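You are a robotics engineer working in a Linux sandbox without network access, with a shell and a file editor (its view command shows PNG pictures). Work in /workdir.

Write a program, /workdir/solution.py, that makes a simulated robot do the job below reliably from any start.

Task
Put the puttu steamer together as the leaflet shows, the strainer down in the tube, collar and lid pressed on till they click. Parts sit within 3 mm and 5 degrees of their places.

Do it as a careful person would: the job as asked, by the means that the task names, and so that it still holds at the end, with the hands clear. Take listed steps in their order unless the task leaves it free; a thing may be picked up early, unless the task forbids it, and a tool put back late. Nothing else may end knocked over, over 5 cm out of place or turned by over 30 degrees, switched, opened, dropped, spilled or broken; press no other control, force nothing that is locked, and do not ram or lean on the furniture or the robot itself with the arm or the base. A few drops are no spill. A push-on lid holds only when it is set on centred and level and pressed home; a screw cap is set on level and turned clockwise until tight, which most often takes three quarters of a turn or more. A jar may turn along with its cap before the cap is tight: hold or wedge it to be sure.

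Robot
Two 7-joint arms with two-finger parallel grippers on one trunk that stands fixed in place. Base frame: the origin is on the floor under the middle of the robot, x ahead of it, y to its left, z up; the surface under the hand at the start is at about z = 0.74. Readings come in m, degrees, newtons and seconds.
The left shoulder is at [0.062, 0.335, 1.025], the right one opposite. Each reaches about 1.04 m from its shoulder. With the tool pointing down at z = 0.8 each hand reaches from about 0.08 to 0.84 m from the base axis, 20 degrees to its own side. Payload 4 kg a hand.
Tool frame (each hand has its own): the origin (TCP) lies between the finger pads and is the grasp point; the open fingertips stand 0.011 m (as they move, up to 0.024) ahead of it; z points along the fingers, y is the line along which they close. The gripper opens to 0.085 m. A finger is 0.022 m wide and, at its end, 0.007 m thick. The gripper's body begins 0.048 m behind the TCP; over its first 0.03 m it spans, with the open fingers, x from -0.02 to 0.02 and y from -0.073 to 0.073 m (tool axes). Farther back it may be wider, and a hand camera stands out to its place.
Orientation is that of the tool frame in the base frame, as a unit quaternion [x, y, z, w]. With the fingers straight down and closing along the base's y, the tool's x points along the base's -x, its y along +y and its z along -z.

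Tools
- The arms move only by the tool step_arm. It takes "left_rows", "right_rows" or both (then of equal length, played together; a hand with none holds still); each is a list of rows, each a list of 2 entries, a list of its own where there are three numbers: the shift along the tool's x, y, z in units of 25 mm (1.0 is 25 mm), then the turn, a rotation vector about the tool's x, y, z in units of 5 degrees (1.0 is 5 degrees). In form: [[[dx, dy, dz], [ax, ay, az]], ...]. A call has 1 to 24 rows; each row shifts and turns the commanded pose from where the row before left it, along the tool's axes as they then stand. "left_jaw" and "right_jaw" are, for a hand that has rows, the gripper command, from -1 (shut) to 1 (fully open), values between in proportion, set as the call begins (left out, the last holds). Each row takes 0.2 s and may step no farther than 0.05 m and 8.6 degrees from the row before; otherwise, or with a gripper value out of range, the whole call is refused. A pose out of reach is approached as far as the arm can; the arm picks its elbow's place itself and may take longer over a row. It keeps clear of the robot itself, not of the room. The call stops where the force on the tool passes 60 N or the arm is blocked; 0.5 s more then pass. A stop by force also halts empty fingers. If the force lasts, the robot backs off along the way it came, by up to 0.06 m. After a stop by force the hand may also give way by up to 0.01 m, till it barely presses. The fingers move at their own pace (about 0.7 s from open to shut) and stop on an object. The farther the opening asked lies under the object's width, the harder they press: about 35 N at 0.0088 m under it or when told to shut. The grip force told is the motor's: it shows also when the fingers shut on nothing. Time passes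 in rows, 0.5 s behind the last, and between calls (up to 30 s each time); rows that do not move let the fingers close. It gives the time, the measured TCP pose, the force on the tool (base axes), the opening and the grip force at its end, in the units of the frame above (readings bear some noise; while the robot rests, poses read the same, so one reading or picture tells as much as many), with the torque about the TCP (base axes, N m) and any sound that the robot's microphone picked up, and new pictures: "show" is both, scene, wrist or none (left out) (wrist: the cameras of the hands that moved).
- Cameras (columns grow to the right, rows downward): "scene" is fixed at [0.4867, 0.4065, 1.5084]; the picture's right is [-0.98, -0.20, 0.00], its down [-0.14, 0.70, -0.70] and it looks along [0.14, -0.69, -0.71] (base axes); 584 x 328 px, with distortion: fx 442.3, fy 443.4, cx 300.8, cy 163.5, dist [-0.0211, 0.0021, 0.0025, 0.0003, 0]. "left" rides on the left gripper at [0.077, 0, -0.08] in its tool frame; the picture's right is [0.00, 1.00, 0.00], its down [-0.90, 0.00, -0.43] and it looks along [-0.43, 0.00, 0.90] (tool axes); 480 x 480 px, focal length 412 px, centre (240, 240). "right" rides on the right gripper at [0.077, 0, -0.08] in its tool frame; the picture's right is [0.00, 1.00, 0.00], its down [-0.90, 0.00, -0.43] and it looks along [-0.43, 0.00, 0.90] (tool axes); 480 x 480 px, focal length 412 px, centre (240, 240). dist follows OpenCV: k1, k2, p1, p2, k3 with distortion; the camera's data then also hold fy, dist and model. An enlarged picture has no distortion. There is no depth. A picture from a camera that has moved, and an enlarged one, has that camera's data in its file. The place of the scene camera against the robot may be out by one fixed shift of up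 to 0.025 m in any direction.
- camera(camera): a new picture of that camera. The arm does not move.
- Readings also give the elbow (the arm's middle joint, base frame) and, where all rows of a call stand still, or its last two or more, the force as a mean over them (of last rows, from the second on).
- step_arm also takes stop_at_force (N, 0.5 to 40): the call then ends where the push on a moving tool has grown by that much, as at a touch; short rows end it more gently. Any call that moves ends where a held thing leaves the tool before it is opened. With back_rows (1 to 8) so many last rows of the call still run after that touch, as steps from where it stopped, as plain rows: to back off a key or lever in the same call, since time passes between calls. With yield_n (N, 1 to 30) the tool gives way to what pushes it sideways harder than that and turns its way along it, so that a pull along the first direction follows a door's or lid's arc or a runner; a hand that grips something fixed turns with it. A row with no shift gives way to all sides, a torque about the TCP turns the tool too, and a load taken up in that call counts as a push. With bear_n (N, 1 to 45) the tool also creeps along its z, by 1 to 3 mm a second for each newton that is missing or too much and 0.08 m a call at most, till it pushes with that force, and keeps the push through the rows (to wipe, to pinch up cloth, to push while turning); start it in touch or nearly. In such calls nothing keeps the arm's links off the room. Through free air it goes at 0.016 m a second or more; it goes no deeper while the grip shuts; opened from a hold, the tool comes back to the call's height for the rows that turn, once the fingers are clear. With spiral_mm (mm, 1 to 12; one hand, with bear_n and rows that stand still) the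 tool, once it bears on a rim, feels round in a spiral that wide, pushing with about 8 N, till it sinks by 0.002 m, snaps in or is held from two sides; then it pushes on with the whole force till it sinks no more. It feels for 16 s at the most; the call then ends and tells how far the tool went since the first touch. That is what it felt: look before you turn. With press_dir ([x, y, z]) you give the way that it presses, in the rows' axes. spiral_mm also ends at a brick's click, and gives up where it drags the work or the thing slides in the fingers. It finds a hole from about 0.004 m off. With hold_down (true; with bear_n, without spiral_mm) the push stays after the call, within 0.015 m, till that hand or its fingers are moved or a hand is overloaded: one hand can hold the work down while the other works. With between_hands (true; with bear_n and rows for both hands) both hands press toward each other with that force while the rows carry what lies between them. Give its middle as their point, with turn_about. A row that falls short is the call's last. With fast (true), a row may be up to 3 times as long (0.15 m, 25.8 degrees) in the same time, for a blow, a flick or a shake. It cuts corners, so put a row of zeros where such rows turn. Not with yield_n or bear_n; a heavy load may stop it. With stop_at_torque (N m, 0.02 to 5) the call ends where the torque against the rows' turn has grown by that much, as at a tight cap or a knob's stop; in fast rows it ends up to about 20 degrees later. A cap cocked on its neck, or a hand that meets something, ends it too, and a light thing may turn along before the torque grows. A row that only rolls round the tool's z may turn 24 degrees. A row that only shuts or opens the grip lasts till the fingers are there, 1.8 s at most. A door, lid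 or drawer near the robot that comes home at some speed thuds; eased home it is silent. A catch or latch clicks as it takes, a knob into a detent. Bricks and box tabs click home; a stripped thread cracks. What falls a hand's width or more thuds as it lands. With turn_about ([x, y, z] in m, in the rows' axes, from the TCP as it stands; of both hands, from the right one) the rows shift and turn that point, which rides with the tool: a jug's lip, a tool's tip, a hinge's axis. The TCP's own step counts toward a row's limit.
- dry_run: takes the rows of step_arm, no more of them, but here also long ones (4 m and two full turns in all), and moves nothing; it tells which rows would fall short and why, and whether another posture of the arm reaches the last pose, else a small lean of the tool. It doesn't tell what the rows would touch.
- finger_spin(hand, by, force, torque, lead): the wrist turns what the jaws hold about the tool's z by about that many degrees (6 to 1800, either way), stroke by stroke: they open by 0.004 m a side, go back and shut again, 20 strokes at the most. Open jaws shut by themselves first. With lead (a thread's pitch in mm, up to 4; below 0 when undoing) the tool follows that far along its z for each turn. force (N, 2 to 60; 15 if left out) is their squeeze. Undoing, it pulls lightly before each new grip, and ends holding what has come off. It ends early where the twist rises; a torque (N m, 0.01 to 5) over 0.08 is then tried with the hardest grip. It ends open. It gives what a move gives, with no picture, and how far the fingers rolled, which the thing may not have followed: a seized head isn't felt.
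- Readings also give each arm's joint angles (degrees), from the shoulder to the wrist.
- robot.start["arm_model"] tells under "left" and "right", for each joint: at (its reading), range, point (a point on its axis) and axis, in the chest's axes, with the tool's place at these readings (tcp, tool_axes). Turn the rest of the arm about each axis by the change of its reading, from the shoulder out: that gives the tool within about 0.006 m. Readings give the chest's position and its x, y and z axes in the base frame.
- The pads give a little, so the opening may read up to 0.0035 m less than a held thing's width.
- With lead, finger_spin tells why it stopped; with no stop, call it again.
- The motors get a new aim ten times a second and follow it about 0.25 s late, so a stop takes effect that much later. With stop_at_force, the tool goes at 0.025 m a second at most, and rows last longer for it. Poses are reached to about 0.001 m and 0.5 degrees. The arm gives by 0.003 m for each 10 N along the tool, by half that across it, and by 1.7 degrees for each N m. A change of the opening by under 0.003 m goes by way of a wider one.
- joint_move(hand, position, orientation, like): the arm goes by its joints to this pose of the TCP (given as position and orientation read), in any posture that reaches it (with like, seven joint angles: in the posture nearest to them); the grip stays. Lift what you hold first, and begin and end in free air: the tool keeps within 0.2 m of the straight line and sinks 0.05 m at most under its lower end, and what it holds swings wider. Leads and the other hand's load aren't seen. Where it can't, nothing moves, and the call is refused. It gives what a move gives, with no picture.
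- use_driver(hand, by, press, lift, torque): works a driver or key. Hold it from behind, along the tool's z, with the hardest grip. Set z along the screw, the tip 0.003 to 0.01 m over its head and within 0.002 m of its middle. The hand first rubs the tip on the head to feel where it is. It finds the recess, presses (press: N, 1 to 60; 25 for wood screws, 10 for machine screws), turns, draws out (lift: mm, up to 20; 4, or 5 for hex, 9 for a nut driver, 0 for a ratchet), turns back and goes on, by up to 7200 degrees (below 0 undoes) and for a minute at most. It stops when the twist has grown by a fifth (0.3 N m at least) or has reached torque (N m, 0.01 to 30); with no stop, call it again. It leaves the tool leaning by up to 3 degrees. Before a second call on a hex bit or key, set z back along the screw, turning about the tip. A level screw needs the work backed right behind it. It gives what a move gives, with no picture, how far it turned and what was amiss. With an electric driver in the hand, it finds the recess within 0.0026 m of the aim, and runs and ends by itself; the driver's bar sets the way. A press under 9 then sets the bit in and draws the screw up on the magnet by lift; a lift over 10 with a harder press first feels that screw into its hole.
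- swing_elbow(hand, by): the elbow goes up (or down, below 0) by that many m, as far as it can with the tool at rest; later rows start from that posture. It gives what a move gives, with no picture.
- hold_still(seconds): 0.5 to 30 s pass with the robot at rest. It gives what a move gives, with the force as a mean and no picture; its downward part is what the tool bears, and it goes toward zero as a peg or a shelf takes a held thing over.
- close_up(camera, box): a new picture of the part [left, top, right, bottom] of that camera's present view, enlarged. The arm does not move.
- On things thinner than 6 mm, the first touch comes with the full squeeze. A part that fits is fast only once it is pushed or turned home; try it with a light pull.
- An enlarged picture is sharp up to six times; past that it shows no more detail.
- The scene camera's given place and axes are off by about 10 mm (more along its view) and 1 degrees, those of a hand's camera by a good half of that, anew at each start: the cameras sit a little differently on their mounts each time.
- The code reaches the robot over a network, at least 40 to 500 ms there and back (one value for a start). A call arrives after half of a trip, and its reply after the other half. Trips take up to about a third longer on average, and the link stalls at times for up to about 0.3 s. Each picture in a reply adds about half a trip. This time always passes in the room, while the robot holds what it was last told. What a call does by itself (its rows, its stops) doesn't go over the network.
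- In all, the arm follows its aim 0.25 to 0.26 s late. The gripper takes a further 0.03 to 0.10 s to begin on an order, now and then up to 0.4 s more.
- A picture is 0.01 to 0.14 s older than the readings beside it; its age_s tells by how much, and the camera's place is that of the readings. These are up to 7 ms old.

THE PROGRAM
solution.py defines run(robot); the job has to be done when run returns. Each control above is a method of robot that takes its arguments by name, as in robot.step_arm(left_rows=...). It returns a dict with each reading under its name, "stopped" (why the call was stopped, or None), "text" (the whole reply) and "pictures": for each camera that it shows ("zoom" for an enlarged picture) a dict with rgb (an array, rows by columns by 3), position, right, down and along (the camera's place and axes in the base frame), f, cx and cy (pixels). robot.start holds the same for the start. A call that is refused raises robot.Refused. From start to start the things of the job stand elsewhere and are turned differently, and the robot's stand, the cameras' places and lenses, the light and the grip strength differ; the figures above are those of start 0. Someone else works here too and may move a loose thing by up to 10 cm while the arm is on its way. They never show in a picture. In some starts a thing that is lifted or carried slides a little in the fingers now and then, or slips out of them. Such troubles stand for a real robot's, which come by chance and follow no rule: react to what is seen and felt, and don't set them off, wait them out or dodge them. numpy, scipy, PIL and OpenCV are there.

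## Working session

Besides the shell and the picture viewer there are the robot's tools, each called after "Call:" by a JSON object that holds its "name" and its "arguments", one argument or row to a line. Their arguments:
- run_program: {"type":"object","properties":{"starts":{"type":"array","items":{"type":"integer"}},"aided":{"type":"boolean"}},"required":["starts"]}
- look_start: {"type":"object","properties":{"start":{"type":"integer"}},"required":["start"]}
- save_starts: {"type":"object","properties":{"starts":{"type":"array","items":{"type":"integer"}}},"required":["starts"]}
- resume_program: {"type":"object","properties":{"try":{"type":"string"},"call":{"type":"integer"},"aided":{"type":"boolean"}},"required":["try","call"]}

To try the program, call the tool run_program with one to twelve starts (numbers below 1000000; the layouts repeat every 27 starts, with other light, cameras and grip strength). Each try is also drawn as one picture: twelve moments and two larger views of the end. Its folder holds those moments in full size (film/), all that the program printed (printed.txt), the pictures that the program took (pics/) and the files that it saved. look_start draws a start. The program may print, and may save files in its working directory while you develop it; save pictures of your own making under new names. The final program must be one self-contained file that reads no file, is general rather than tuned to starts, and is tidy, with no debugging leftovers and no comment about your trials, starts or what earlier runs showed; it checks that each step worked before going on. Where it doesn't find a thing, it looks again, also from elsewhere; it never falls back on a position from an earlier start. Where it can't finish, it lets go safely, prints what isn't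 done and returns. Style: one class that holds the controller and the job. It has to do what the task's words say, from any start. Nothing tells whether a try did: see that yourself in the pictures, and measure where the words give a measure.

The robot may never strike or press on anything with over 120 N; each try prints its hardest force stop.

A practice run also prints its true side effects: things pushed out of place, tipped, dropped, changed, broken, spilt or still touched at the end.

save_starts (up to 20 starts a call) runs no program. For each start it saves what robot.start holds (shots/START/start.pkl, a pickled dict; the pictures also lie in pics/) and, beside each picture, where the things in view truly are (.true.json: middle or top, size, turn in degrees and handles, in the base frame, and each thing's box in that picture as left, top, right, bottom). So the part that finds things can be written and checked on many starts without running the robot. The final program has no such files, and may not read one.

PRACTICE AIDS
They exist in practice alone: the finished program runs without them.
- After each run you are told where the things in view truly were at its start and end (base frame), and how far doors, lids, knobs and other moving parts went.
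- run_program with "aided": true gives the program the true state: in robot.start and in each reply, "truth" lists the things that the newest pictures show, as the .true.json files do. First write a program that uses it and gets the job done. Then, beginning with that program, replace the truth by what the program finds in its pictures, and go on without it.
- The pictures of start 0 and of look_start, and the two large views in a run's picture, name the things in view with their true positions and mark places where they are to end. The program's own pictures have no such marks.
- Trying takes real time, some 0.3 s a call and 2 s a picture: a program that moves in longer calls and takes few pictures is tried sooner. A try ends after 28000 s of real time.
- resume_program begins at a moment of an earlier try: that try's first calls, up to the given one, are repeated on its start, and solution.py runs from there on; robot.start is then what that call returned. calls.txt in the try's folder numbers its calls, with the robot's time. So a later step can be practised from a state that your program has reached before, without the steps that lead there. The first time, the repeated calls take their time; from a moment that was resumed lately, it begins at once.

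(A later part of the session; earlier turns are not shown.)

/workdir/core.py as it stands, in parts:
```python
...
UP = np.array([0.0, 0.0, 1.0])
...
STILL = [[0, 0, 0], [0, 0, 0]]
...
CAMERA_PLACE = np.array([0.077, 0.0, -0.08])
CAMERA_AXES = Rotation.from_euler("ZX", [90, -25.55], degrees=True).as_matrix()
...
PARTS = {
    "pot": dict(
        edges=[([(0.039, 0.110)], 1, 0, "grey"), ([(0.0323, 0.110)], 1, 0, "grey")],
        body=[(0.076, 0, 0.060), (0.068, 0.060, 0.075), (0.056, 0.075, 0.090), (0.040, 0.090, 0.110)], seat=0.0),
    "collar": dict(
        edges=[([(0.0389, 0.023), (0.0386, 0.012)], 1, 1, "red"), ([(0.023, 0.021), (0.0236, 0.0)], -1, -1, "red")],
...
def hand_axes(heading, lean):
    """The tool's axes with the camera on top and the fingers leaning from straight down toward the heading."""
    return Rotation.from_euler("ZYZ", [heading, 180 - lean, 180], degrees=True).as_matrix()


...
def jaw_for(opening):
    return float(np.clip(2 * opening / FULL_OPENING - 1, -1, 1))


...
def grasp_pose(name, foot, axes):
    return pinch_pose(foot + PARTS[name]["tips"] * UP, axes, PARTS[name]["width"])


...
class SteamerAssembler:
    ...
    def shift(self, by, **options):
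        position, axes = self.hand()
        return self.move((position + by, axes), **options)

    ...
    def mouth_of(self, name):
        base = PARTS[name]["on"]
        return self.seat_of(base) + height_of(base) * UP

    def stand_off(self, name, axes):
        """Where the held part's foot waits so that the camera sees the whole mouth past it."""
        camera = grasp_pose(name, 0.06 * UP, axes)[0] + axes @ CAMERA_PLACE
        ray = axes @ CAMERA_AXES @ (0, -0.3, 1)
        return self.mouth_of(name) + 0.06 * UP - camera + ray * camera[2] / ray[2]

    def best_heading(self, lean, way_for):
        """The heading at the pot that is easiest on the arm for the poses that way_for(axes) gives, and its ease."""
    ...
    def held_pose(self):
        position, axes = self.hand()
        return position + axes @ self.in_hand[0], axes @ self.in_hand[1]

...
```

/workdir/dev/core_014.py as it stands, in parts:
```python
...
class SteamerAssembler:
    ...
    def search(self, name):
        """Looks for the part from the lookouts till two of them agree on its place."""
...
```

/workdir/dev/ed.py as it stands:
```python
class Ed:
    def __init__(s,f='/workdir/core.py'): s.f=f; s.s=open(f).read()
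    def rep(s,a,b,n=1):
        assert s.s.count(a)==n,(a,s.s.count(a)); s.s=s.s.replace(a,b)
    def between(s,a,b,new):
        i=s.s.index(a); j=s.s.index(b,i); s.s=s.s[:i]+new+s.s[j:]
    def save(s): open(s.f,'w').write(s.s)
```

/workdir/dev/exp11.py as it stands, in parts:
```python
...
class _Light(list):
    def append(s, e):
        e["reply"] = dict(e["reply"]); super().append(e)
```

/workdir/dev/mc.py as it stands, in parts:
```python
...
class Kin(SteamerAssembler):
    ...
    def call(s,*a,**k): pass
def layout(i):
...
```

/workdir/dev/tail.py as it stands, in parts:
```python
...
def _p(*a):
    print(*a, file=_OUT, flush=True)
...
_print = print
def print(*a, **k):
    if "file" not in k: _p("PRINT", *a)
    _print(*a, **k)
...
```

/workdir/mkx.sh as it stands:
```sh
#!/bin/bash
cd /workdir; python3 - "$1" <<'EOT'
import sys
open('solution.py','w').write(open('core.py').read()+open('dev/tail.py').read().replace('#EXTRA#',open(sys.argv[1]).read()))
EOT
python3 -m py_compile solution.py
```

Call:
{"name": "run_program", "arguments": {
  "starts": [156,157,158,159,160,161,162,163,164,165,166,167]
}}

```text
start 156: the program ran to its end; ended at 202 s after 79 calls; force stops 0; side effects: none; picture: runs/053_start156/film.png
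truly, at the start (base frame, m): round-bellied steamer pot middle [0.634, -0.219, 0.795], turned -90.0 degrees; steamer tube middle [0.427, -0.111, 0.817], turned -121.0 degrees; long-stemmed strainer middle [0.478, -0.022, 0.801], turned -23.0 degrees; red rubber collar middle [0.449, -0.349, 0.752], turned -37.0 degrees; black-knobbed steamer lid middle [0.637, -0.035, 0.759], turned -37.0 degrees; brass ball stem middle [0.574, 0.068, 0.779], turned 90.0 degrees; flat brass ring middle [0.554, 0.158, 0.747], turned -90.0 degrees; tall vase stem middle [0.594, 0.248, 0.785], turned 90.0 degrees; cotton wick middle [0.699, 0.076, 0.761], turned -129.0 degrees; cotton wick middle [0.699, 0.124, 0.761], turned -176.0 degrees; cotton wick middle [0.699, 0.172, 0.761], turned 137.0 degrees; cotton wick middle [0.749, 0.076, 0.761], turned 59.0 degrees; cotton wick middle [0.749, 0.124, 0.761], turned 12.0 degrees; steel wick tray middle [0.724, 0.148, 0.744], turned -90.0 degrees; cotton wick middle [0.699, 0.22, 0.761], turned 90.0 degrees; cotton wick middle [0.749, 0.172, 0.761], turned -35.0 degrees
truly, at the end (base frame, m): round-bellied steamer pot middle [0.634, -0.219, 0.795], turned -90.0 degrees; steamer tube middle [0.595, -0.2, 0.922], turned -108.0 degrees; long-stemmed strainer middle [0.595, -0.2, 0.927], turned -10.0 degrees; red rubber collar middle [0.595, -0.2, 0.85], turned -23.0 degrees; black-knobbed steamer lid middle [0.595, -0.2, 1.005], turned -23.0 degrees; tall vase stem middle [0.594, 0.248, 0.785], turned 90.0 degrees; brass lamp foot middle [0.654, 0.373, 0.778], turned 90.0 degrees; flat brass ring middle [0.554, 0.158, 0.747], turned -90.0 degrees; cotton wick middle [0.699, 0.22, 0.761], turned 90.0 degrees; cotton wick middle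 [0.699, 0.172, 0.761], turned 137.0 degrees; brass ball stem middle [0.574, 0.068, 0.779], turned 90.0 degrees; cotton wick middle [0.749, 0.22, 0.761], turned -82.0 degrees

start 157: the program ran to its end; ended at 512 s after 208 calls; force stops 0; side effects: none; picture: runs/053_start157/film.png
truly, at the start (base frame, m): round-bellied steamer pot middle [0.733, -0.226, 0.795], turned -93.0 degrees; steamer tube middle [0.582, -0.025, 0.817], turned 19.0 degrees; long-stemmed strainer middle [0.515, -0.187, 0.801], turned -45.0 degrees; red rubber collar middle [0.507, -0.335, 0.752], turned 89.0 degrees; black-knobbed steamer lid middle [0.814, -0.039, 0.759], turned -81.0 degrees; brass ball stem middle [0.674, 0.068, 0.779], turned 90.0 degrees; flat brass ring middle [0.654, 0.158, 0.747], turned -90.0 degrees; tall vase stem middle [0.694, 0.248, 0.785], turned 90.0 degrees; cotton wick middle [0.799, 0.076, 0.761], turned -129.0 degrees
truly, at the end (base frame, m): round-bellied steamer pot middle [0.733, -0.226, 0.795], turned -94.0 degrees; steamer tube middle [0.694, -0.203, 0.922], turned 24.0 degrees; long-stemmed strainer middle [0.694, -0.204, 0.927], turned -34.0 degrees; red rubber collar middle [0.695, -0.204, 0.85], turned 90.0 degrees; black-knobbed steamer lid middle [0.694, -0.204, 1.005], turned 59.0 degrees; pointed brass finial middle [0.629, 0.343, 0.772], turned 90.0 degrees; tall vase stem middle [0.694, 0.248, 0.785], turned 90.0 degrees; brass lamp foot middle [0.754, 0.373, 0.778], turned 90.0 degrees; flat brass ring middle [0.654, 0.158, 0.747], turned -90.0 degrees
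the tube slipped out of the fingers
the lid slipped out of the fingers
the arm fell short

start 158: the program ran to its end; ended at 208 s after 90 calls; force stops 0; side effects: none; picture: runs/053_start158/film.png
truly, at the start (base frame, m): round-bellied steamer pot middle [0.596, -0.182, 0.795], turned -91.0 degrees; steamer tube middle [0.714, -0.018, 0.817], turned -130.0 degrees; long-stemmed strainer middle [0.579, -0.03, 0.801], turned -53.0 degrees; red rubber collar middle [0.513, -0.39, 0.752], turned 172.0 degrees; black-knobbed steamer lid middle [0.626, -0.419, 0.759], turned -109.0 degrees; brass ball stem middle [0.574, 0.068, 0.779], turned 90.0 degrees; flat brass ring middle [0.554, 0.158, 0.747], turned -90.0 degrees; tall vase stem middle [0.594, 0.248, 0.785], turned 90.0 degrees; cotton wick middle [0.699, 0.076, 0.761], turned -129.0 degrees; cotton wick middle [0.699, 0.124, 0.761], turned -176.0 degrees; cotton wick middle [0.699, 0.172, 0.761], turned 137.0 degrees; cotton wick middle [0.699, 0.22, 0.761], turned 90.0 degrees; cotton wick middle [0.749, 0.076, 0.761], turned 59.0 degrees; steel wick tray middle [0.724, 0.148, 0.744], turned -90.0 degrees; cotton wick middle [0.749, 0.124, 0.761], turned 12.0 degrees
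truly, at the end (base frame, m): round-bellied steamer pot middle [0.596, -0.182, 0.795], turned -91.0 degrees; steamer tube middle [0.556, -0.163, 0.922], turned -126.0 degrees; long-stemmed strainer middle [0.556, -0.164, 0.927], turned -34.0 degrees; red rubber collar middle [0.556, -0.163, 0.85], turned -139.0 degrees; black-knobbed steamer lid middle [0.556, -0.163, 1.005], turned -61.0 degrees; tall vase stem middle [0.594, 0.248, 0.785], turned 90.0 degrees; brass lamp foot middle [0.654, 0.373, 0.778], turned 90.0 degrees; flat brass ring middle [0.554, 0.158, 0.747], turned -90.0 degrees; cotton wick middle [0.699, 0.22, 0.761], turned 90.0 degrees; cotton wick middle [0.699, 0.172, 0.761], turned 137.0 degrees; brass ball stem middle [0.574, 0.068, 0.779], turned 90.0 degrees; cotton wick middle [0.749, 0.22, 0.761], turned -82.0 degrees

start 159: the program ran to its end; ended at 298 s after 129 calls; force stops 0; side effects: none; picture: runs/053_start159/film.png
truly, at the start (base frame, m): round-bellied steamer pot middle [0.628, -0.161, 0.795], turned -90.0 degrees; steamer tube middle [0.667, -0.014, 0.817], turned -105.0 degrees; long-stemmed strainer middle [0.377, -0.077, 0.801], turned -123.0 degrees; red rubber collar middle [0.425, -0.345, 0.752], turned 17.0 degrees; black-knobbed steamer lid middle [0.584, -0.39, 0.759], turned 145.0 degrees; brass ball stem middle [0.574, 0.068, 0.779], turned 90.0 degrees; flat brass ring middle [0.554, 0.158, 0.747], turned -90.0 degrees; tall vase stem middle [0.594, 0.248, 0.785], turned 90.0 degrees; cotton wick middle [0.699, 0.076, 0.761], turned -129.0 degrees
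truly, at the end (base frame, m): round-bellied steamer pot middle [0.628, -0.161, 0.795], turned -91.0 degrees; steamer tube middle [0.589, -0.142, 0.922], turned -81.0 degrees; long-stemmed strainer middle [0.588, -0.142, 0.927], turned -99.0 degrees; red rubber collar middle [0.589, -0.141, 0.85], turned 80.0 degrees; black-knobbed steamer lid middle [0.589, -0.142, 1.005], turned -164.0 degrees; pointed brass finial middle [0.529, 0.343, 0.772], turned 90.0 degrees; tall vase stem middle [0.594, 0.248, 0.785], turned 90.0 degrees; brass bell collar middle [0.544, 0.503, 0.75], turned -90.0 degrees; brass lamp foot middle [0.654, 0.373, 0.778], turned 90.0 degrees; flat brass ring middle [0.554, 0.158, 0.747], turned -90.0 degrees; cotton wick middle [0.699, 0.22, 0.761], turned 90.0 degrees; cotton wick middle [0.699, 0.172, 0.761], turned 137.0 degrees; brass ball stem middle [0.574, 0.068, 0.779], turned 90.0 degrees; cotton wick middle [0.749, 0.22, 0.761], turned -82.0 degrees
the tube slipped out of the fingers

start 160: the program ran to its end; ended at 797 s after 349 calls; force stops 0; side effects: puttu strainer on the floor; picture: runs/053_start160/film.png
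truly, at the start (base frame, m): round-bellied steamer pot middle [0.641, -0.18, 0.795], turned -90.0 degrees; steamer tube middle [0.607, -0.025, 0.817], turned 75.0 degrees; long-stemmed strainer middle [0.4, 0.01, 0.801], turned 5.0 degrees; red rubber collar middle [0.526, -0.353, 0.752], turned 179.0 degrees; black-knobbed steamer lid middle [0.687, -0.378, 0.759], turned -45.0 degrees; brass ball stem middle [0.574, 0.068, 0.779], turned 90.0 degrees; flat brass ring middle [0.554, 0.158, 0.747], turned -90.0 degrees; cotton wick middle [0.699, 0.076, 0.761], turned -129.0 degrees; cotton wick middle [0.699, 0.124, 0.761], turned -176.0 degrees; tall vase stem middle [0.594, 0.248, 0.785], turned 90.0 degrees; cotton wick middle [0.749, 0.076, 0.761], turned 59.0 degrees; cotton wick middle [0.699, 0.172, 0.761], turned 137.0 degrees; cotton wick middle [0.749, 0.124, 0.761], turned 12.0 degrees; steel wick tray middle [0.724, 0.148, 0.744], turned -90.0 degrees; cotton wick middle [0.699, 0.22, 0.761], turned 90.0 degrees; cotton wick middle [0.749, 0.172, 0.761], turned -35.0 degrees
truly, at the end (base frame, m): round-bellied steamer pot middle [0.584, -0.172, 0.795], turned -88.0 degrees; steamer tube middle [0.544, -0.154, 0.922], turned 96.0 degrees; red rubber collar middle [0.544, -0.154, 0.85], turned 139.0 degrees; black-knobbed steamer lid middle [0.687, -0.378, 0.759], turned -45.0 degrees; tall vase stem middle [0.594, 0.248, 0.785], turned 90.0 degrees; flat brass ring middle [0.554, 0.158, 0.747], turned -90.0 degrees; cotton wick middle [0.699, 0.22, 0.761], turned 90.0 degrees; cotton wick middle [0.699, 0.172, 0.761], turned 137.0 degrees; brass ball stem middle [0.574, 0.068, 0.779], turned 90.0 degrees; cotton wick middle [0.749, 0.22,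 0.761], turned -82.0 degrees
the collar slipped out of the fingers
the collar slipped out of the fingers
the strainer slipped out of the fingers
the strainer was not found
the strainer was not found
the strainer was not found
the strainer was not found
the strainer was not found
the strainer was not found
the strainer was not found
the strainer was not found
the strainer was not found
giving up on the strainer
not done: strainer, lid

start 161: the program ran to its end; ended at 167 s after 78 calls; force stops 0; side effects: none; picture: runs/053_start161/film.png
truly, at the start (base frame, m): round-bellied steamer pot middle [0.617, -0.226, 0.795], turned -94.0 degrees; steamer tube middle [0.61, -0.064, 0.817], turned -79.0 degrees; long-stemmed strainer middle [0.425, -0.06, 0.801], turned 15.0 degrees; red rubber collar middle [0.412, -0.274, 0.752], turned 172.0 degrees; black-knobbed steamer lid middle [0.64, -0.402, 0.759], turned -147.0 degrees; brass ball stem middle [0.574, 0.068, 0.779], turned 90.0 degrees; flat brass ring middle [0.554, 0.158, 0.747], turned -90.0 degrees; cotton wick middle [0.699, 0.076, 0.761], turned -129.0 degrees; tall vase stem middle [0.594, 0.248, 0.785], turned 90.0 degrees; cotton wick middle [0.699, 0.124, 0.761], turned -176.0 degrees; cotton wick middle [0.699, 0.172, 0.761], turned 137.0 degrees; cotton wick middle [0.749, 0.076, 0.761], turned 59.0 degrees; cotton wick middle [0.749, 0.124, 0.761], turned 12.0 degrees; steel wick tray middle [0.724, 0.148, 0.744], turned -90.0 degrees; cotton wick middle [0.699, 0.22, 0.761], turned 90.0 degrees; cotton wick middle [0.749, 0.172, 0.761], turned -35.0 degrees
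truly, at the end (base frame, m): round-bellied steamer pot middle [0.616, -0.226, 0.795], turned -94.0 degrees; steamer tube middle [0.578, -0.204, 0.922], turned -65.0 degrees; long-stemmed strainer middle [0.577, -0.204, 0.927], turned 28.0 degrees; red rubber collar middle [0.578, -0.204, 0.85], turned -130.0 degrees; black-knobbed steamer lid middle [0.578, -0.204, 1.005], turned -104.0 degrees; tall vase stem middle [0.594, 0.248, 0.785], turned 90.0 degrees; brass lamp foot middle [0.654, 0.373, 0.778], turned 90.0 degrees; flat brass ring middle [0.554, 0.158, 0.747], turned -90.0 degrees; cotton wick middle [0.699, 0.22, 0.761], turned 90.0 degrees; cotton wick middle [0.699, 0.172, 0.761], turned 137.0 degrees; brass ball stem middle [0.574, 0.068, 0.779], turned 90.0 degrees; cotton wick middle [0.749, 0.22, 0.761], turned -82.0 degrees

start 162: the program ran to its end; ended at 216 s after 88 calls; force stops 0; side effects: none; picture: runs/053_start162/film.png
truly, at the start (base frame, m): round-bellied steamer pot middle [0.662, -0.197, 0.795], turned -96.0 degrees; steamer tube middle [0.701, -0.034, 0.817], turned 52.0 degrees; long-stemmed strainer middle [0.553, -0.022, 0.801], turned 170.0 degrees; red rubber collar middle [0.609, -0.411, 0.752], turned 132.0 degrees; black-knobbed steamer lid middle [0.777, -0.36, 0.759], turned 12.0 degrees; brass ball stem middle [0.624, 0.068, 0.779], turned 90.0 degrees; flat brass ring middle [0.604, 0.158, 0.747], turned -90.0 degrees; cotton wick middle [0.749, 0.076, 0.761], turned -129.0 degrees; tall vase stem middle [0.644, 0.248, 0.785], turned 90.0 degrees; cotton wick middle [0.749, 0.124, 0.761], turned -176.0 degrees; cotton wick middle [0.749, 0.172, 0.761], turned 137.0 degrees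; cotton wick middle [0.799, 0.076, 0.761], turned 59.0 degrees; cotton wick middle [0.799, 0.124, 0.761], turned 12.0 degrees; steel wick tray middle [0.774, 0.148, 0.744], turned -90.0 degrees; cotton wick middle [0.749, 0.22, 0.761], turned 90.0 degrees; cotton wick middle [0.799, 0.172, 0.761], turned -35.0 degrees
truly, at the end (base frame, m): round-bellied steamer pot middle [0.662, -0.197, 0.795], turned -96.0 degrees; steamer tube middle [0.625, -0.174, 0.922], turned 69.0 degrees; long-stemmed strainer middle [0.626, -0.175, 0.927], turned -173.0 degrees; red rubber collar middle [0.625, -0.173, 0.85], turned 145.0 degrees; black-knobbed steamer lid middle [0.625, -0.174, 1.005], turned 72.0 degrees; tall vase stem middle [0.644, 0.248, 0.785], turned 90.0 degrees; flat brass ring middle [0.604, 0.158, 0.747], turned -90.0 degrees; cotton wick middle [0.749, 0.22, 0.761], turned 90.0 degrees

start 163: the program ran to its end; ended at 236 s after 87 calls; force stops 0; side effects: none; picture: runs/053_start163/film.png
truly, at the start (base frame, m): round-bellied steamer pot middle [0.622, -0.192, 0.795], turned -91.0 degrees; steamer tube middle [0.441, -0.133, 0.817], turned -59.0 degrees; long-stemmed strainer middle [0.551, -0.018, 0.801], turned 158.0 degrees; red rubber collar middle [0.732, -0.413, 0.752], turned -4.0 degrees; black-knobbed steamer lid middle [0.561, -0.349, 0.759], turned 57.0 degrees; brass ball stem middle [0.574, 0.068, 0.779], turned 90.0 degrees; flat brass ring middle [0.554, 0.158, 0.747], turned -90.0 degrees; tall vase stem middle [0.594, 0.248, 0.785], turned 90.0 degrees; cotton wick middle [0.699, 0.076, 0.761], turned -129.0 degrees; cotton wick middle [0.699, 0.124, 0.761], turned -176.0 degrees
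truly, at the end (base frame, m): round-bellied steamer pot middle [0.622, -0.193, 0.795], turned -91.0 degrees; steamer tube middle [0.582, -0.173, 0.922], turned -43.0 degrees; long-stemmed strainer middle [0.583, -0.173, 0.927], turned 174.0 degrees; red rubber collar middle [0.583, -0.173, 0.85], turned 58.0 degrees; black-knobbed steamer lid middle [0.582, -0.173, 1.005], turned 74.0 degrees; tall vase stem middle [0.594, 0.248, 0.785], turned 90.0 degrees; brass lamp foot middle [0.654, 0.373, 0.778], turned 90.0 degrees; flat brass ring middle [0.554, 0.158, 0.747], turned -90.0 degrees; cotton wick middle [0.699, 0.172, 0.761], turned 137.0 degrees; brass ball stem middle [0.574, 0.068, 0.779], turned 90.0 degrees

start 164: the program ran to its end; ended at 236 s after 95 calls; force stops 0; side effects: none; picture: runs/053_start164/film.png
truly, at the start (base frame, m): round-bellied steamer pot middle [0.635, -0.259, 0.795], turned -89.0 degrees; steamer tube middle [0.623, -0.058, 0.817], turned 82.0 degrees; long-stemmed strainer middle [0.528, -0.081, 0.801], turned 125.0 degrees; red rubber collar middle [0.484, -0.434, 0.752], turned -57.0 degrees; black-knobbed steamer lid middle [0.704, -0.414, 0.759], turned 37.0 degrees; brass ball stem middle [0.624, 0.018, 0.779], turned 90.0 degrees
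truly, at the end (base frame, m): round-bellied steamer pot middle [0.635, -0.259, 0.795], turned -90.0 degrees; steamer tube middle [0.596, -0.24, 0.922], turned 92.0 degrees; long-stemmed strainer middle [0.595, -0.239, 0.927], turned 135.0 degrees; red rubber collar middle [0.596, -0.24, 0.85], turned -32.0 degrees; black-knobbed steamer lid middle [0.596, -0.24, 1.005], turned 47.0 degrees; pointed brass finial middle [0.579, 0.293, 0.772], turned 90.0 degrees; tall vase stem middle [0.644, 0.198, 0.785], turned 90.0 degrees; brass lamp foot middle [0.704, 0.323, 0.778], turned 90.0 degrees; flat brass ring middle [0.604, 0.108, 0.747], turned -90.0 degrees

start 165: the program ran to its end; ended at 203 s after 85 calls; force stops 0; side effects: none; picture: runs/053_start165/film.png
truly, at the start (base frame, m): round-bellied steamer pot middle [0.683, -0.287, 0.795], turned -87.0 degrees; steamer tube middle [0.763, -0.128, 0.817], turned -113.0 degrees; long-stemmed strainer middle [0.5, -0.18, 0.801], turned 60.0 degrees; red rubber collar middle [0.458, -0.392, 0.752], turned -7.0 degrees; black-knobbed steamer lid middle [0.612, -0.443, 0.759], turned 174.0 degrees; brass ball stem middle [0.624, -0.032, 0.779], turned 90.0 degrees; flat brass ring middle [0.604, 0.058, 0.747], turned -90.0 degrees; tall vase stem middle [0.644, 0.148, 0.785], turned 90.0 degrees; pointed brass finial middle [0.579, 0.243, 0.772], turned 90.0 degrees
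truly, at the end (base frame, m): round-bellied steamer pot middle [0.683, -0.287, 0.795], turned -87.0 degrees; steamer tube middle [0.643, -0.27, 0.922], turned -107.0 degrees; long-stemmed strainer middle [0.644, -0.269, 0.927], turned 67.0 degrees; red rubber collar middle [0.643, -0.27, 0.85], turned -1.0 degrees; black-knobbed steamer lid middle [0.643, -0.27, 1.005], turned 180.0 degrees; pointed brass finial middle [0.579, 0.243, 0.772], turned 90.0 degrees; tall vase stem middle [0.644, 0.148, 0.785], turned 90.0 degrees

start 166: the program ran to its end; ended at 201 s after 84 calls; force stops 0; side effects: none; picture: runs/053_start166/film.png
truly, at the start (base frame, m): round-bellied steamer pot middle [0.681, -0.191, 0.795], turned -94.0 degrees; steamer tube middle [0.758, -0.038, 0.817], turned -3.0 degrees; long-stemmed strainer middle [0.671, -0.02, 0.801], turned -148.0 degrees; red rubber collar middle [0.477, -0.289, 0.752], turned 53.0 degrees; black-knobbed steamer lid middle [0.723, -0.37, 0.759], turned -15.0 degrees; brass ball stem middle [0.674, 0.068, 0.779], turned 90.0 degrees; flat brass ring middle [0.654, 0.158, 0.747], turned -90.0 degrees; tall vase stem middle [0.694, 0.248, 0.785], turned 90.0 degrees; cotton wick middle [0.799, 0.076, 0.761], turned -129.0 degrees
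truly, at the end (base frame, m): round-bellied steamer pot middle [0.681, -0.191, 0.795], turned -94.0 degrees; steamer tube middle [0.643, -0.169, 0.922], turned 13.0 degrees; long-stemmed strainer middle [0.643, -0.168, 0.927], turned -132.0 degrees; red rubber collar middle [0.643, -0.169, 0.85], turned 70.0 degrees; black-knobbed steamer lid middle [0.643, -0.169, 1.005], turned 0.0 degrees; tall vase stem middle [0.694, 0.248, 0.785], turned 90.0 degrees; brass lamp foot middle [0.754, 0.373, 0.778], turned 90.0 degrees; flat brass ring middle [0.654, 0.158, 0.747], turned -90.0 degrees

start 167: the program ran to its end; ended at 215 s after 88 calls; force stops 0; side effects: none; picture: runs/053_start167/film.png
truly, at the start (base frame, m): round-bellied steamer pot middle [0.639, -0.168, 0.795], turned -92.0 degrees; steamer tube middle [0.748, -0.022, 0.817], turned 179.0 degrees; long-stemmed strainer middle [0.421, -0.067, 0.801], turned 99.0 degrees; red rubber collar middle [0.395, -0.331, 0.752], turned 29.0 degrees; black-knobbed steamer lid middle [0.661, -0.373, 0.759], turned 160.0 degrees; brass ball stem middle [0.574, 0.068, 0.779], turned 90.0 degrees; flat brass ring middle [0.554, 0.158, 0.747], turned -90.0 degrees; cotton wick middle [0.699, 0.076, 0.761], turned -129.0 degrees; cotton wick middle [0.699, 0.124, 0.761], turned -176.0 degrees; cotton wick middle [0.749, 0.076, 0.761], turned 59.0 degrees; tall vase stem middle [0.594, 0.248, 0.785], turned 90.0 degrees; cotton wick middle [0.699, 0.172, 0.761], turned 137.0 degrees; cotton wick middle [0.749, 0.124, 0.761], turned 12.0 degrees; steel wick tray middle [0.724, 0.148, 0.744], turned -90.0 degrees; cotton wick middle [0.699, 0.22, 0.761], turned 90.0 degrees; cotton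 wick middle [0.749, 0.172, 0.761], turned -35.0 degrees
truly, at the end (base frame, m): round-bellied steamer pot middle [0.639, -0.168, 0.795], turned -92.0 degrees; steamer tube middle [0.601, -0.147, 0.922], turned -175.0 degrees; long-stemmed strainer middle [0.6, -0.146, 0.927], turned 118.0 degrees; red rubber collar middle [0.601, -0.147, 0.85], turned 138.0 degrees; black-knobbed steamer lid middle [0.601, -0.147, 1.005], turned -150.0 degrees; tall vase stem middle [0.594, 0.248, 0.785], turned 90.0 degrees; flat brass ring middle [0.554, 0.158, 0.747], turned -90.0 degrees; cotton wick middle [0.699, 0.22, 0.761], turned 90.0 degrees; cotton wick middle [0.699, 0.172, 0.761], turned 137.0 degrees; brass ball stem middle [0.574, 0.068, 0.779], turned 90.0 degrees; cotton wick middle [0.749, 0.22, 0.761], turned -82.0 degrees
```

```bash
cd /workdir; n=$(grep -n "PRINT the strainer slipped" runs/053_start160/dev.txt | cut -d: -f1); sed -n "$((n-32)),$((n+8))p" runs/053_start160/dev.txt | cut -c1-200; echo; n=$(grep -n "PRINT the arm fell" runs/053_start157/dev.txt | cut -d: -f1); sed -n "$((n-14)),$((n+4))p" runs/053_start157/dev.txt | cut -c1-220
```

```text
[108] t=239.9  rows=5 p=[ 481.3 -178.5 1070.8] F=[-0.5  0.2 -0.9] w=57.2 
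     travel q=[ 66.  17.  62.  91. -19.  72.  20.] elbow y -0.2134 
     check_hold [-22.9   0.6 146.7] foot [ 484.3 -177.7  921. ] tilt 0.3 m [85 54] sh [55 64] 
     locate collar off 0.3 foot [ 544.6 -153.8  837.5] tilt 0.0 
[109] t=241.8  rows=6 p=[ 544.  -156.  1027.5] F=[-0.4 -1.4 -1.7] w=57.2 
     check_hold [-23.    0.6 146.7] foot [ 546.4 -154.4  877.9] tilt 0.2 m [96 58] sh [55 64] 
[110] t=243.4  rows=4 p=[ 541.4 -155.2 1014.4] F=[ 0.1  0.4 -1.4] w=57.2 
     check_hold [-23.    0.6 146.8] foot [ 544.  -153.6  864.7] tilt 0.2 m [96 60] sh [55 64] 
[111] t=246.0  rows=12 saf=3 p=[ 541.5 -155.6  993.4] F=[ 1.2  0.  -0.5] w=57.2 STOP touch 9 
     check_hold [-23.    0.6 146.8] foot [ 544.2 -154.   843.7] tilt 0.2 m [95 57] sh [55 64] 
     lower_in tube short -0.3 
[112] t=247.5  rows=3 jaw=0.63 p=[ 541.3 -154.6  993.5] F=[0.3 0.5 0.2] w=69.7 
[113] t=249.5  rows=6 p=[ 542.4 -154.6 1044.4] F=[ 0.   0.1 -0.2] w=69.7 
     inspect tube d=[-0.3  0.3  0.1] tilt 0.1 foot [ 544.3 -153.9  844.1] tilt 0.0 clicks 0 m [33 49] sh [100 100] 
     plan strainer heading 0 lean 10 slant 0 set 21 
     route [ 543 -154 1043] [ 470  -72 1043] [ 397   11 1043] [397  11 958] 
[114] t=252.5  rows=8 jaw=0.06 p=[ 395.     9.7 1017.4] F=[-0.6  0.   0.6] w=45.0 
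[115] t=253.9  rows=4 jaw=0.06 p=[395.2  11.9 962. ] F=[ 0.7  0.2 -0.3] w=45.0 
     travel q=[ 91.  34.  64.  96. -28.  62. -22.] elbow y -0.0939 
     locate strainer off 0.3 foot [399.9  10.3 739.6] tilt 0.0 
[116] t=255.5  rows=4 p=[399.    7.9 899.6] F=[ 0.  -0.3 -0.4] w=45.0 
     locate strainer off 0.3 foot [399.6  10.4 739.6] tilt 0.0 
[117] t=257.7  rows=3 p=[395.3   9.7 896. ] F=[-0.6 -0.3  0.7] w=45.0 
     locate strainer off 0.3 foot [399.8  10.6 739.6] tilt 0.0 
[118] t=260.1  rows=8 saf=4 p=[397.    9.9 874. ] F=[ 0.3 -0.4  0.1] w=45.0 
     locate strainer off 0.3 foot [399.8  10.3 739.6] tilt 0.0 
[119] t=262.1  rows=3 jaw=-1.0 p=[397.   10.  874.2] F=[-0.2 -0.1  0.8] w=14.2 
[120] t=264.0  rows=6 p=[397.9   9.2 924.1] F=[0.2 0.3 0.6] w=14.2 
     check_hold [-21.8   0.7 131.7] foot [400.7   9.3 789.2] tilt 0.1 m [95 51] sh [100  53] 
     route [ 398   10 1193] [ 440  -84 1193] [ 481 -178 1193] [ 481 -178 1193] 
[121] t=266.4  rows=8 p=[ 411.1  -20.9 1192.7] F=[ 0.8 -0.4  0.4] w=13.6 
[122] t=268.1  rows=8 p=[ 474.5 -165.6 1193.9] F=[ 0.5 -1.4  0.9] w=0.1 STOP stopped in row 6 (right hand): the held thing left the tool; the commanded pose is now the measured one heard: thud
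PRINT the strainer slipped out of the fingers
     route [ 475 -165 1193] [ 508 -160 1193] [ 542 -155 1193] [ 542 -155 1059] 
[123] t=270.9  rows=8 jaw=0.06 p=[ 540.5 -152.4 1060.1] F=[-0.7  0.1  1.1] w=45.3  heard: thud
[124] t=271.7  rows=1 jaw=0.06 p=[ 540.6 -152.6 1060.4] F=[-0.5 -0.1 -1.2] w=45.3 
     travel q=[ 58.  28.  62.  80. -29.  76.  24.] elbow y -0.1611 
     locate tube off 0.0 foot [ 544.2 -153.9  844.1] tilt 0.0 
     inspect strainer None clicks 0 m [23  4] sh [100 100] 
     route [ 541 -152 1100] [ 520 -201 1100] [ 500 -250 1100] [ 500 -250 1100] 
[125] t=274.0  rows=7 p=[ 499.6 -251.8 1101.1] F=[ 0.3  0.5 -0.5] w=45.3 

     locate lid off 0.7 foot [814.1 -40.1 740. ] tilt 0.0 
[103] t=259.6  rows=4 p=[809.2 -41.  819.7] F=[0.  0.  0.1] w=50.1 
     locate lid off 0.6 foot [814.2 -39.6 739.9] tilt 0.0 
[104] t=262.6  rows=10 saf=4 p=[811.3 -40.6 789.9] F=[ 0.5 -0.3 -0.1] w=50.1 
     locate lid off 1.1 foot [813.2 -40.  739.9] tilt 0.0 
[105] t=264.5  rows=3 jaw=-1.0 p=[811.4 -40.6 790.3] F=[-0.6  0.5  0.3] w=22.8 
[106] t=266.4  rows=6 p=[811.1 -40.9 840. ] F=[ 0.2 -0.1  0.9] w=22.0 
     check_hold [-16.4   1.   53.7] foot [814.1 -41.6 782.7] tilt 1.0 m [62 92] sh [53 63] 
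     route [811 -41 839] [ 712 -132 1116] [ 613 -222 1116] [ 613 -222 1116] 
[107] t=268.4  rows=8 p=[772.6 -75.8 907.5] F=[-0.3 -0.7 -5.2] w=0.0 STOP stopped in row 6 (right hand): the held thing left the tool; the commanded pose is now the measured one
PRINT the lid slipped out of the fingers
     route [ 772  -76 1000] [ 732 -141 1094] [ 692 -205 1094] [ 692 -205 1094] 
[108] t=270.8  rows=8 jaw=0.18 p=[ 708.5 -174.  1120.5] F=[-0.5  0.9  0.6] w=49.9 
[109] t=272.2  rows=4 jaw=0.18 p=[ 690.6 -207.4 1117.6] F=[-0.3  0.2  0.7] w=49.9 
PRINT the arm fell short
     route [ 690 -208 1117] [ 691 -206 1117] [ 692 -205 1117] [ 692 -205 1094] 
[110] t=274.2  rows=6 jaw=0.18 p=[ 690.3 -204.9 1096.4] F=[-0.2  0.  -0.6] w=49.9 
     travel q=[ 26.  45.  50.  38. -37.  96.  14.] elbow y -0.2025 
     inspect lid None clicks 0 m [ 38 -20] sh [100 100] 
```

View /workdir/runs/053_start160/film.png

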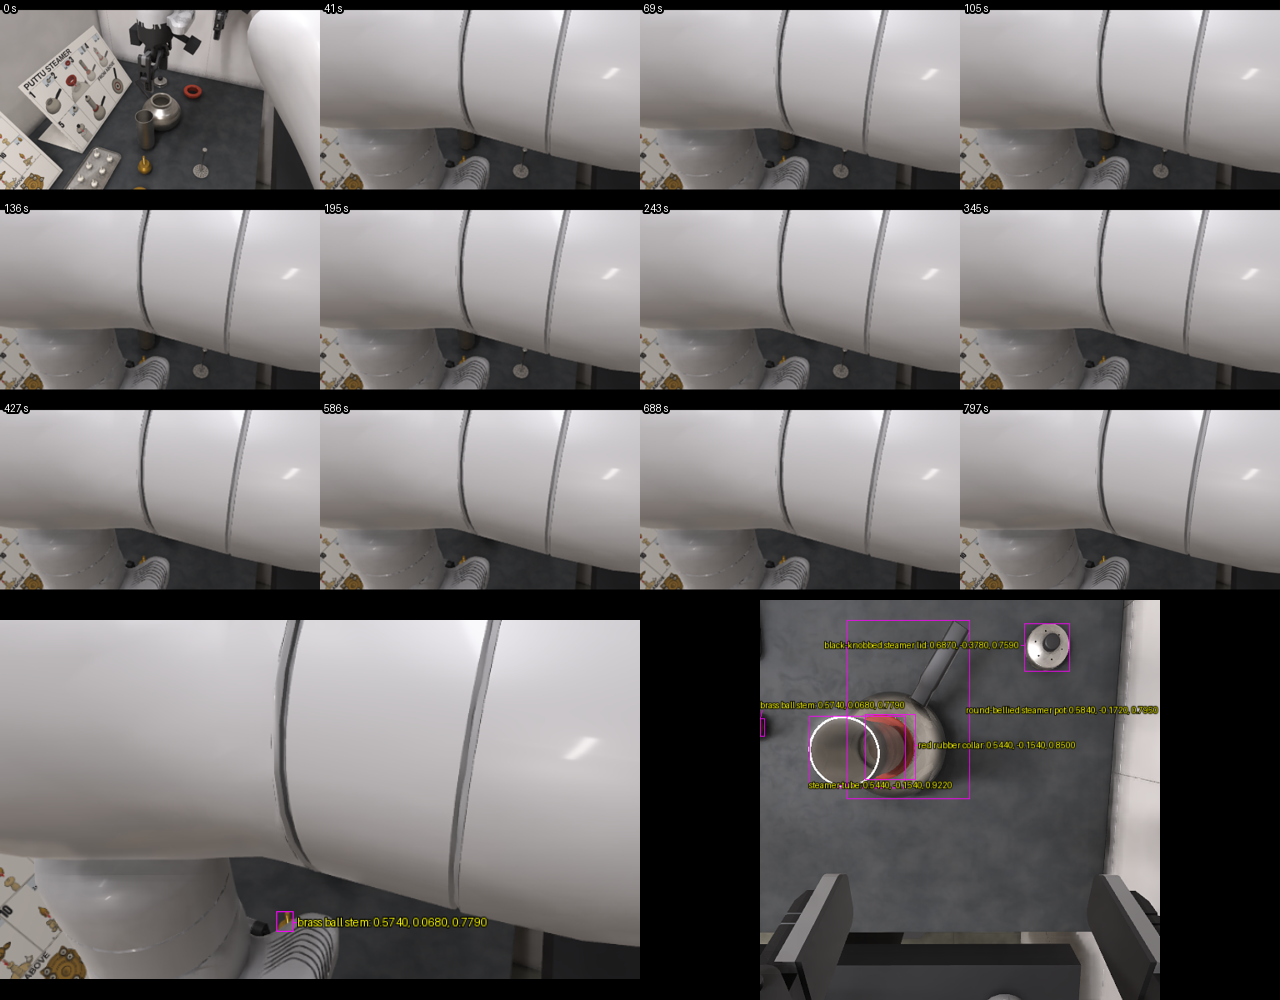

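```bash
cd /workdir; cat dev/falls.py | head -30; cat > dev/nat.py <<'EOT'
import re,glob,numpy as np,collections
num=lambda t: np.array([float(x) for x in t.split()])
rows=[];runs=0
for f in sorted(glob.glob('/workdir/runs/*/dev.txt')):
    L=open(f).read().split('\n')
    if any(l.startswith('DROP') for l in L): continue
    runs+=1; pot=None; hang=0
    for i,l in enumerate(L):
        m=re.search(r'pot (?:off \S+ )?foot \[([^\]]*)\]',l)
        if m: pot=num(m[1])
        m=re.search(r'check_hold \[([^\]]*)\]',l)
        if m: hang=np.linalg.norm(num(m[1]))
        m=re.match(r'PRINT the (\w+) slipped',l)
        if m and pot is not None:
            p=num(re.search(r' p=\[([^\]]*)\]',L[i-1])[1])
            lost=any(f'giving up on the {m[1]}' in x for x in L[i:]) and not any(f'the {m[1]} slipped' in x for x in L[i+1:])
            rows.append((f.split('/')[-2],m[1],p[2]-hang-740,np.hypot(*(p-pot)[:2]),lost))
print(runs,'runs',len(rows),'slips')
for n in ('collar','tube','strainer','lid'):
    print(n,' '.join(f"{r[2]:.0f}/{r[3]:.0f}{'*'+r[0] if r[4] else ''}" for r in sorted(rows,key=lambda r:r[2]) if r[1]==n))
EOT
python3 dev/nat.py
```

```text
import glob,pickle,re,numpy as np,os,sys
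# what became of parts that fell, by the height they fell from
rows=[]
for d in sorted(glob.glob('/workdir/runs/0*_start*')):
    if not os.path.exists(d+'/dev.txt') or not os.path.exists(d+'/log.pkl'): continue
    T=open(d+'/dev.txt').read().split('\n'); ev=[]
    for i,l in enumerate(T):
        if l.startswith('[') and 'left the tool' in l and not any('DROP' in x for x in T[max(0,i-4):i]):
            m=re.search(r'the (\w+) slipped',' '.join(T[i+1:i+3]))
            if m: ev.append((int(l[1:l.index(']')]),m.group(1)))
    if not ev: continue
    L=pickle.load(open(d+'/log.pkl','rb'))
    for k,n in ev:
        p=np.array(L[k]['reply']['right_position']); t=L[min(k+9,len(L)-1)]['truth'].get(n)
        if not t: continue
        h=p[2]-dict(collar=.767,tube=.887,strainer=.877,lid=.789)[n]
        rows.append((n,round(h*100),t['tilt'],round(100*np.linalg.norm(np.array(t['centre'][:2])-p[:2])),t['centre'],d.split('/')[-1],'stale' if t['t']<=L[k-1]['reply']['t'] else ''))
for r in sorted(rows): print(*r)
146 runs 44 slips
collar 79/208 170/103 172/173
tube -40/205 -38/212*021_start21 42/164 169/174 169/231 170/215 170/146 172/172 172/213 172/166 172/146 183/100
strainer 30/200 31/153*015_start11 34/367 35/214 35/194 37/186 38/199 317/65*026_start65 319/76 320/72*053_start160
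lid -42/234 -39/209 -39/249 -35/260 48/142 49/201 49/195 61/128 111/151 224/169 254/189 266/256 270/137 276/2*034_start130 287/30 304/194*015_start9 320/63*022_start38 321/76 321/98
```

```bash
cd /workdir; cat > dev/forced.py <<'EOT'
import re,glob,numpy as np
num=lambda t: np.array([float(x) for x in t.split()])
rows=[]
for f in sorted(glob.glob('/workdir/runs/*/dev.txt')):
    L=open(f).read().split('\n')
    for i,l in enumerate(L):
        m=re.match(r'DROP (\w+) \[([^\]]*)\] pot \[([^\]]*)\]',l)
        if m:
            p,pot=num(m[2]),num(m[3]); nxt=next((j for j in range(i+1,len(L)) if L[j].startswith('DROP')),len(L))
            lost=sum(f'the {m[1]} was not found' in x for x in L[i:nxt])>1
            rows.append((m[1],p[2]-740,np.hypot(*(p-pot)[:2]),lost))
for n in ('collar','tube','strainer','lid'):
    print(n,' '.join(f"{r[1]:.0f}/{r[2]:.0f}{'*' if r[3] else ''}" for r in sorted(rows,key=lambda r:r[2]) if r[0]==n))
EOT
python3 dev/forced.py; grep -l "^DROP" runs/*/dev.txt | wc -l; grep -h "^DROP" runs/*/dev.txt | cut -c1-60 | awk '{print $2}' | sort | uniq -c
```

```text
collar 125/1 124/1 115/1 125/3 160/46 162/64 170/65 172/119 169/217 169/224
tube 126/1 137/2 126/3 145/16 180/65 116/227*
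strainer 264/0 273/1 274/2 287/16 286/16 288/18 315/63 319/64* 318/64* 317/68 321/80* 319/90 318/127 87/156 279/172
lid 274/0 275/3 286/16* 296/31 306/43* 309/49 318/60* 318/61 321/78* 318/120 116/198 165/215 282/222 90/238
25
      7 at
     13 collar
     16 lid
     18 strainer
     11 tube
```

```bash
cd /workdir/dev; cat > e70.py <<'EOT'
from ed import Ed
e=Ed()
e.between('    def stand_off(','    def best_heading(','''    def stand_off(self, name, axes):
        """Where the held part's foot waits so that the camera sees the whole mouth past it.

        High up, it waits beside the steamer, on the side that it comes from, and not between the pot and the
        counter's front edge.
        """
        camera = grasp_pose(name, 0.06 * UP, axes)[0] + axes @ CAMERA_PLACE
        side = np.sign((self.places["pot"] - self.places[name]) @ axes[:, 1])
        ray = axes @ CAMERA_AXES @ ((0.37 * side, -0.2, 1) if PARTS[name]["on"] == "tube" else (0, -0.3, 1))
        return self.mouth_of(name) + 0.06 * UP - camera + ray * camera[2] / ray[2]

''')
e.save()
EOT
python3 e70.py; cat > t66.py <<'EOT'
from mc import *
for i in (0,3,7,12):
    s=layout(i)
    for n in ('strainer','lid'):
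        a=hand_axes(18,10); print(i,n,(s.places[n]-s.places['pot'])[:2],(s.stand_off(n,a)-s.mouth_of(n))*1000)
EOT
python3 t66.py; (OMP_NUM_THREADS=1 timeout 500 python3 mc.py 0 300 2 > a.txt & OMP_NUM_THREADS=1 timeout 500 python3 mc.py 1 300 2 > b.txt; wait); cat a.txt b.txt
cat > exp14.py <<'EOT'
_left = dict(strainer=2, lid=3)
_rng = np.random.default_rng()
_centre0 = SteamerAssembler.centre_over
def _centre(s, point):
    if _left.get(s.held, 0) > 0:
        _left[s.held] -= 1
        foot = s.held_pose()[0]; share = _rng.choice([0, 0, 0.25, 0.5])
        if share: s.shift(share * (point + 0.015 * UP - foot), step=0.02, look=False)
        _p("DROP", s.held, s.held_pose()[0] * 1000, "pot", s.places["pot"] * 1000)
        s.call("step_arm", right_rows=[STILL] * 2, right_jaw=jaw_for(s.grip_width + 0.014))
        s.call("step_arm", right_rows=[STILL] * 3, right_jaw=-1)
    return _centre0(s, point)
SteamerAssembler.centre_over = _centre
_seen = []
def print(*a, **k):
    if "file" in k: return _print(*a, **k)
    _p("PRINT", *a); t = str(a[0])
    if "slipped" not in t:
        _print(t[:110]); _seen.append(t)
        if _seen.count(t) > 1: raise SystemError("stuck")
EOT
cd ..; ./mkx.sh dev/exp14.py
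```

```text
0 strainer [-0.07  0.15] [-68.24  87.1   60.  ]
0 lid [ 0.15 -0.18] [-19.66 -83.04  60.  ]
3 strainer [-0.14  0.09] [-68.24  87.1   60.  ]
3 lid [-0.03 -0.17] [-19.66 -83.04  60.  ]
7 strainer [-0.17  0.1 ] [-68.24  87.1   60.  ]
7 lid [ 0.02 -0.24] [-19.66 -83.04  60.  ]
12 strainer [-0.02  0.16] [-68.24  87.1   60.  ]
12 lid [-0.18  0.06] [-64.72  55.63  60.  ]
170 lid pot FAIL plan: no direct grasp [ 0.68 -0.38] pot [ 0.68 -0.38] gap 0.033 wall -0.59 0s
{'ok': 149, 'resets': 0, 'FAIL': 1} time mean 0.6 max 4.3
197 lid lid FAIL plan: no direct grasp [ 0.77 -0.39] pot [ 0.62 -0.3 ] gap 0.035 wall -0.59 1s
243 lid pot FAIL plan: no direct grasp [ 0.67 -0.26] pot [ 0.67 -0.26] gap 0.029 wall -0.49 0s
{'ok': 148, 'resets': 0, 'FAIL': 2} time mean 0.7 max 2.3
```

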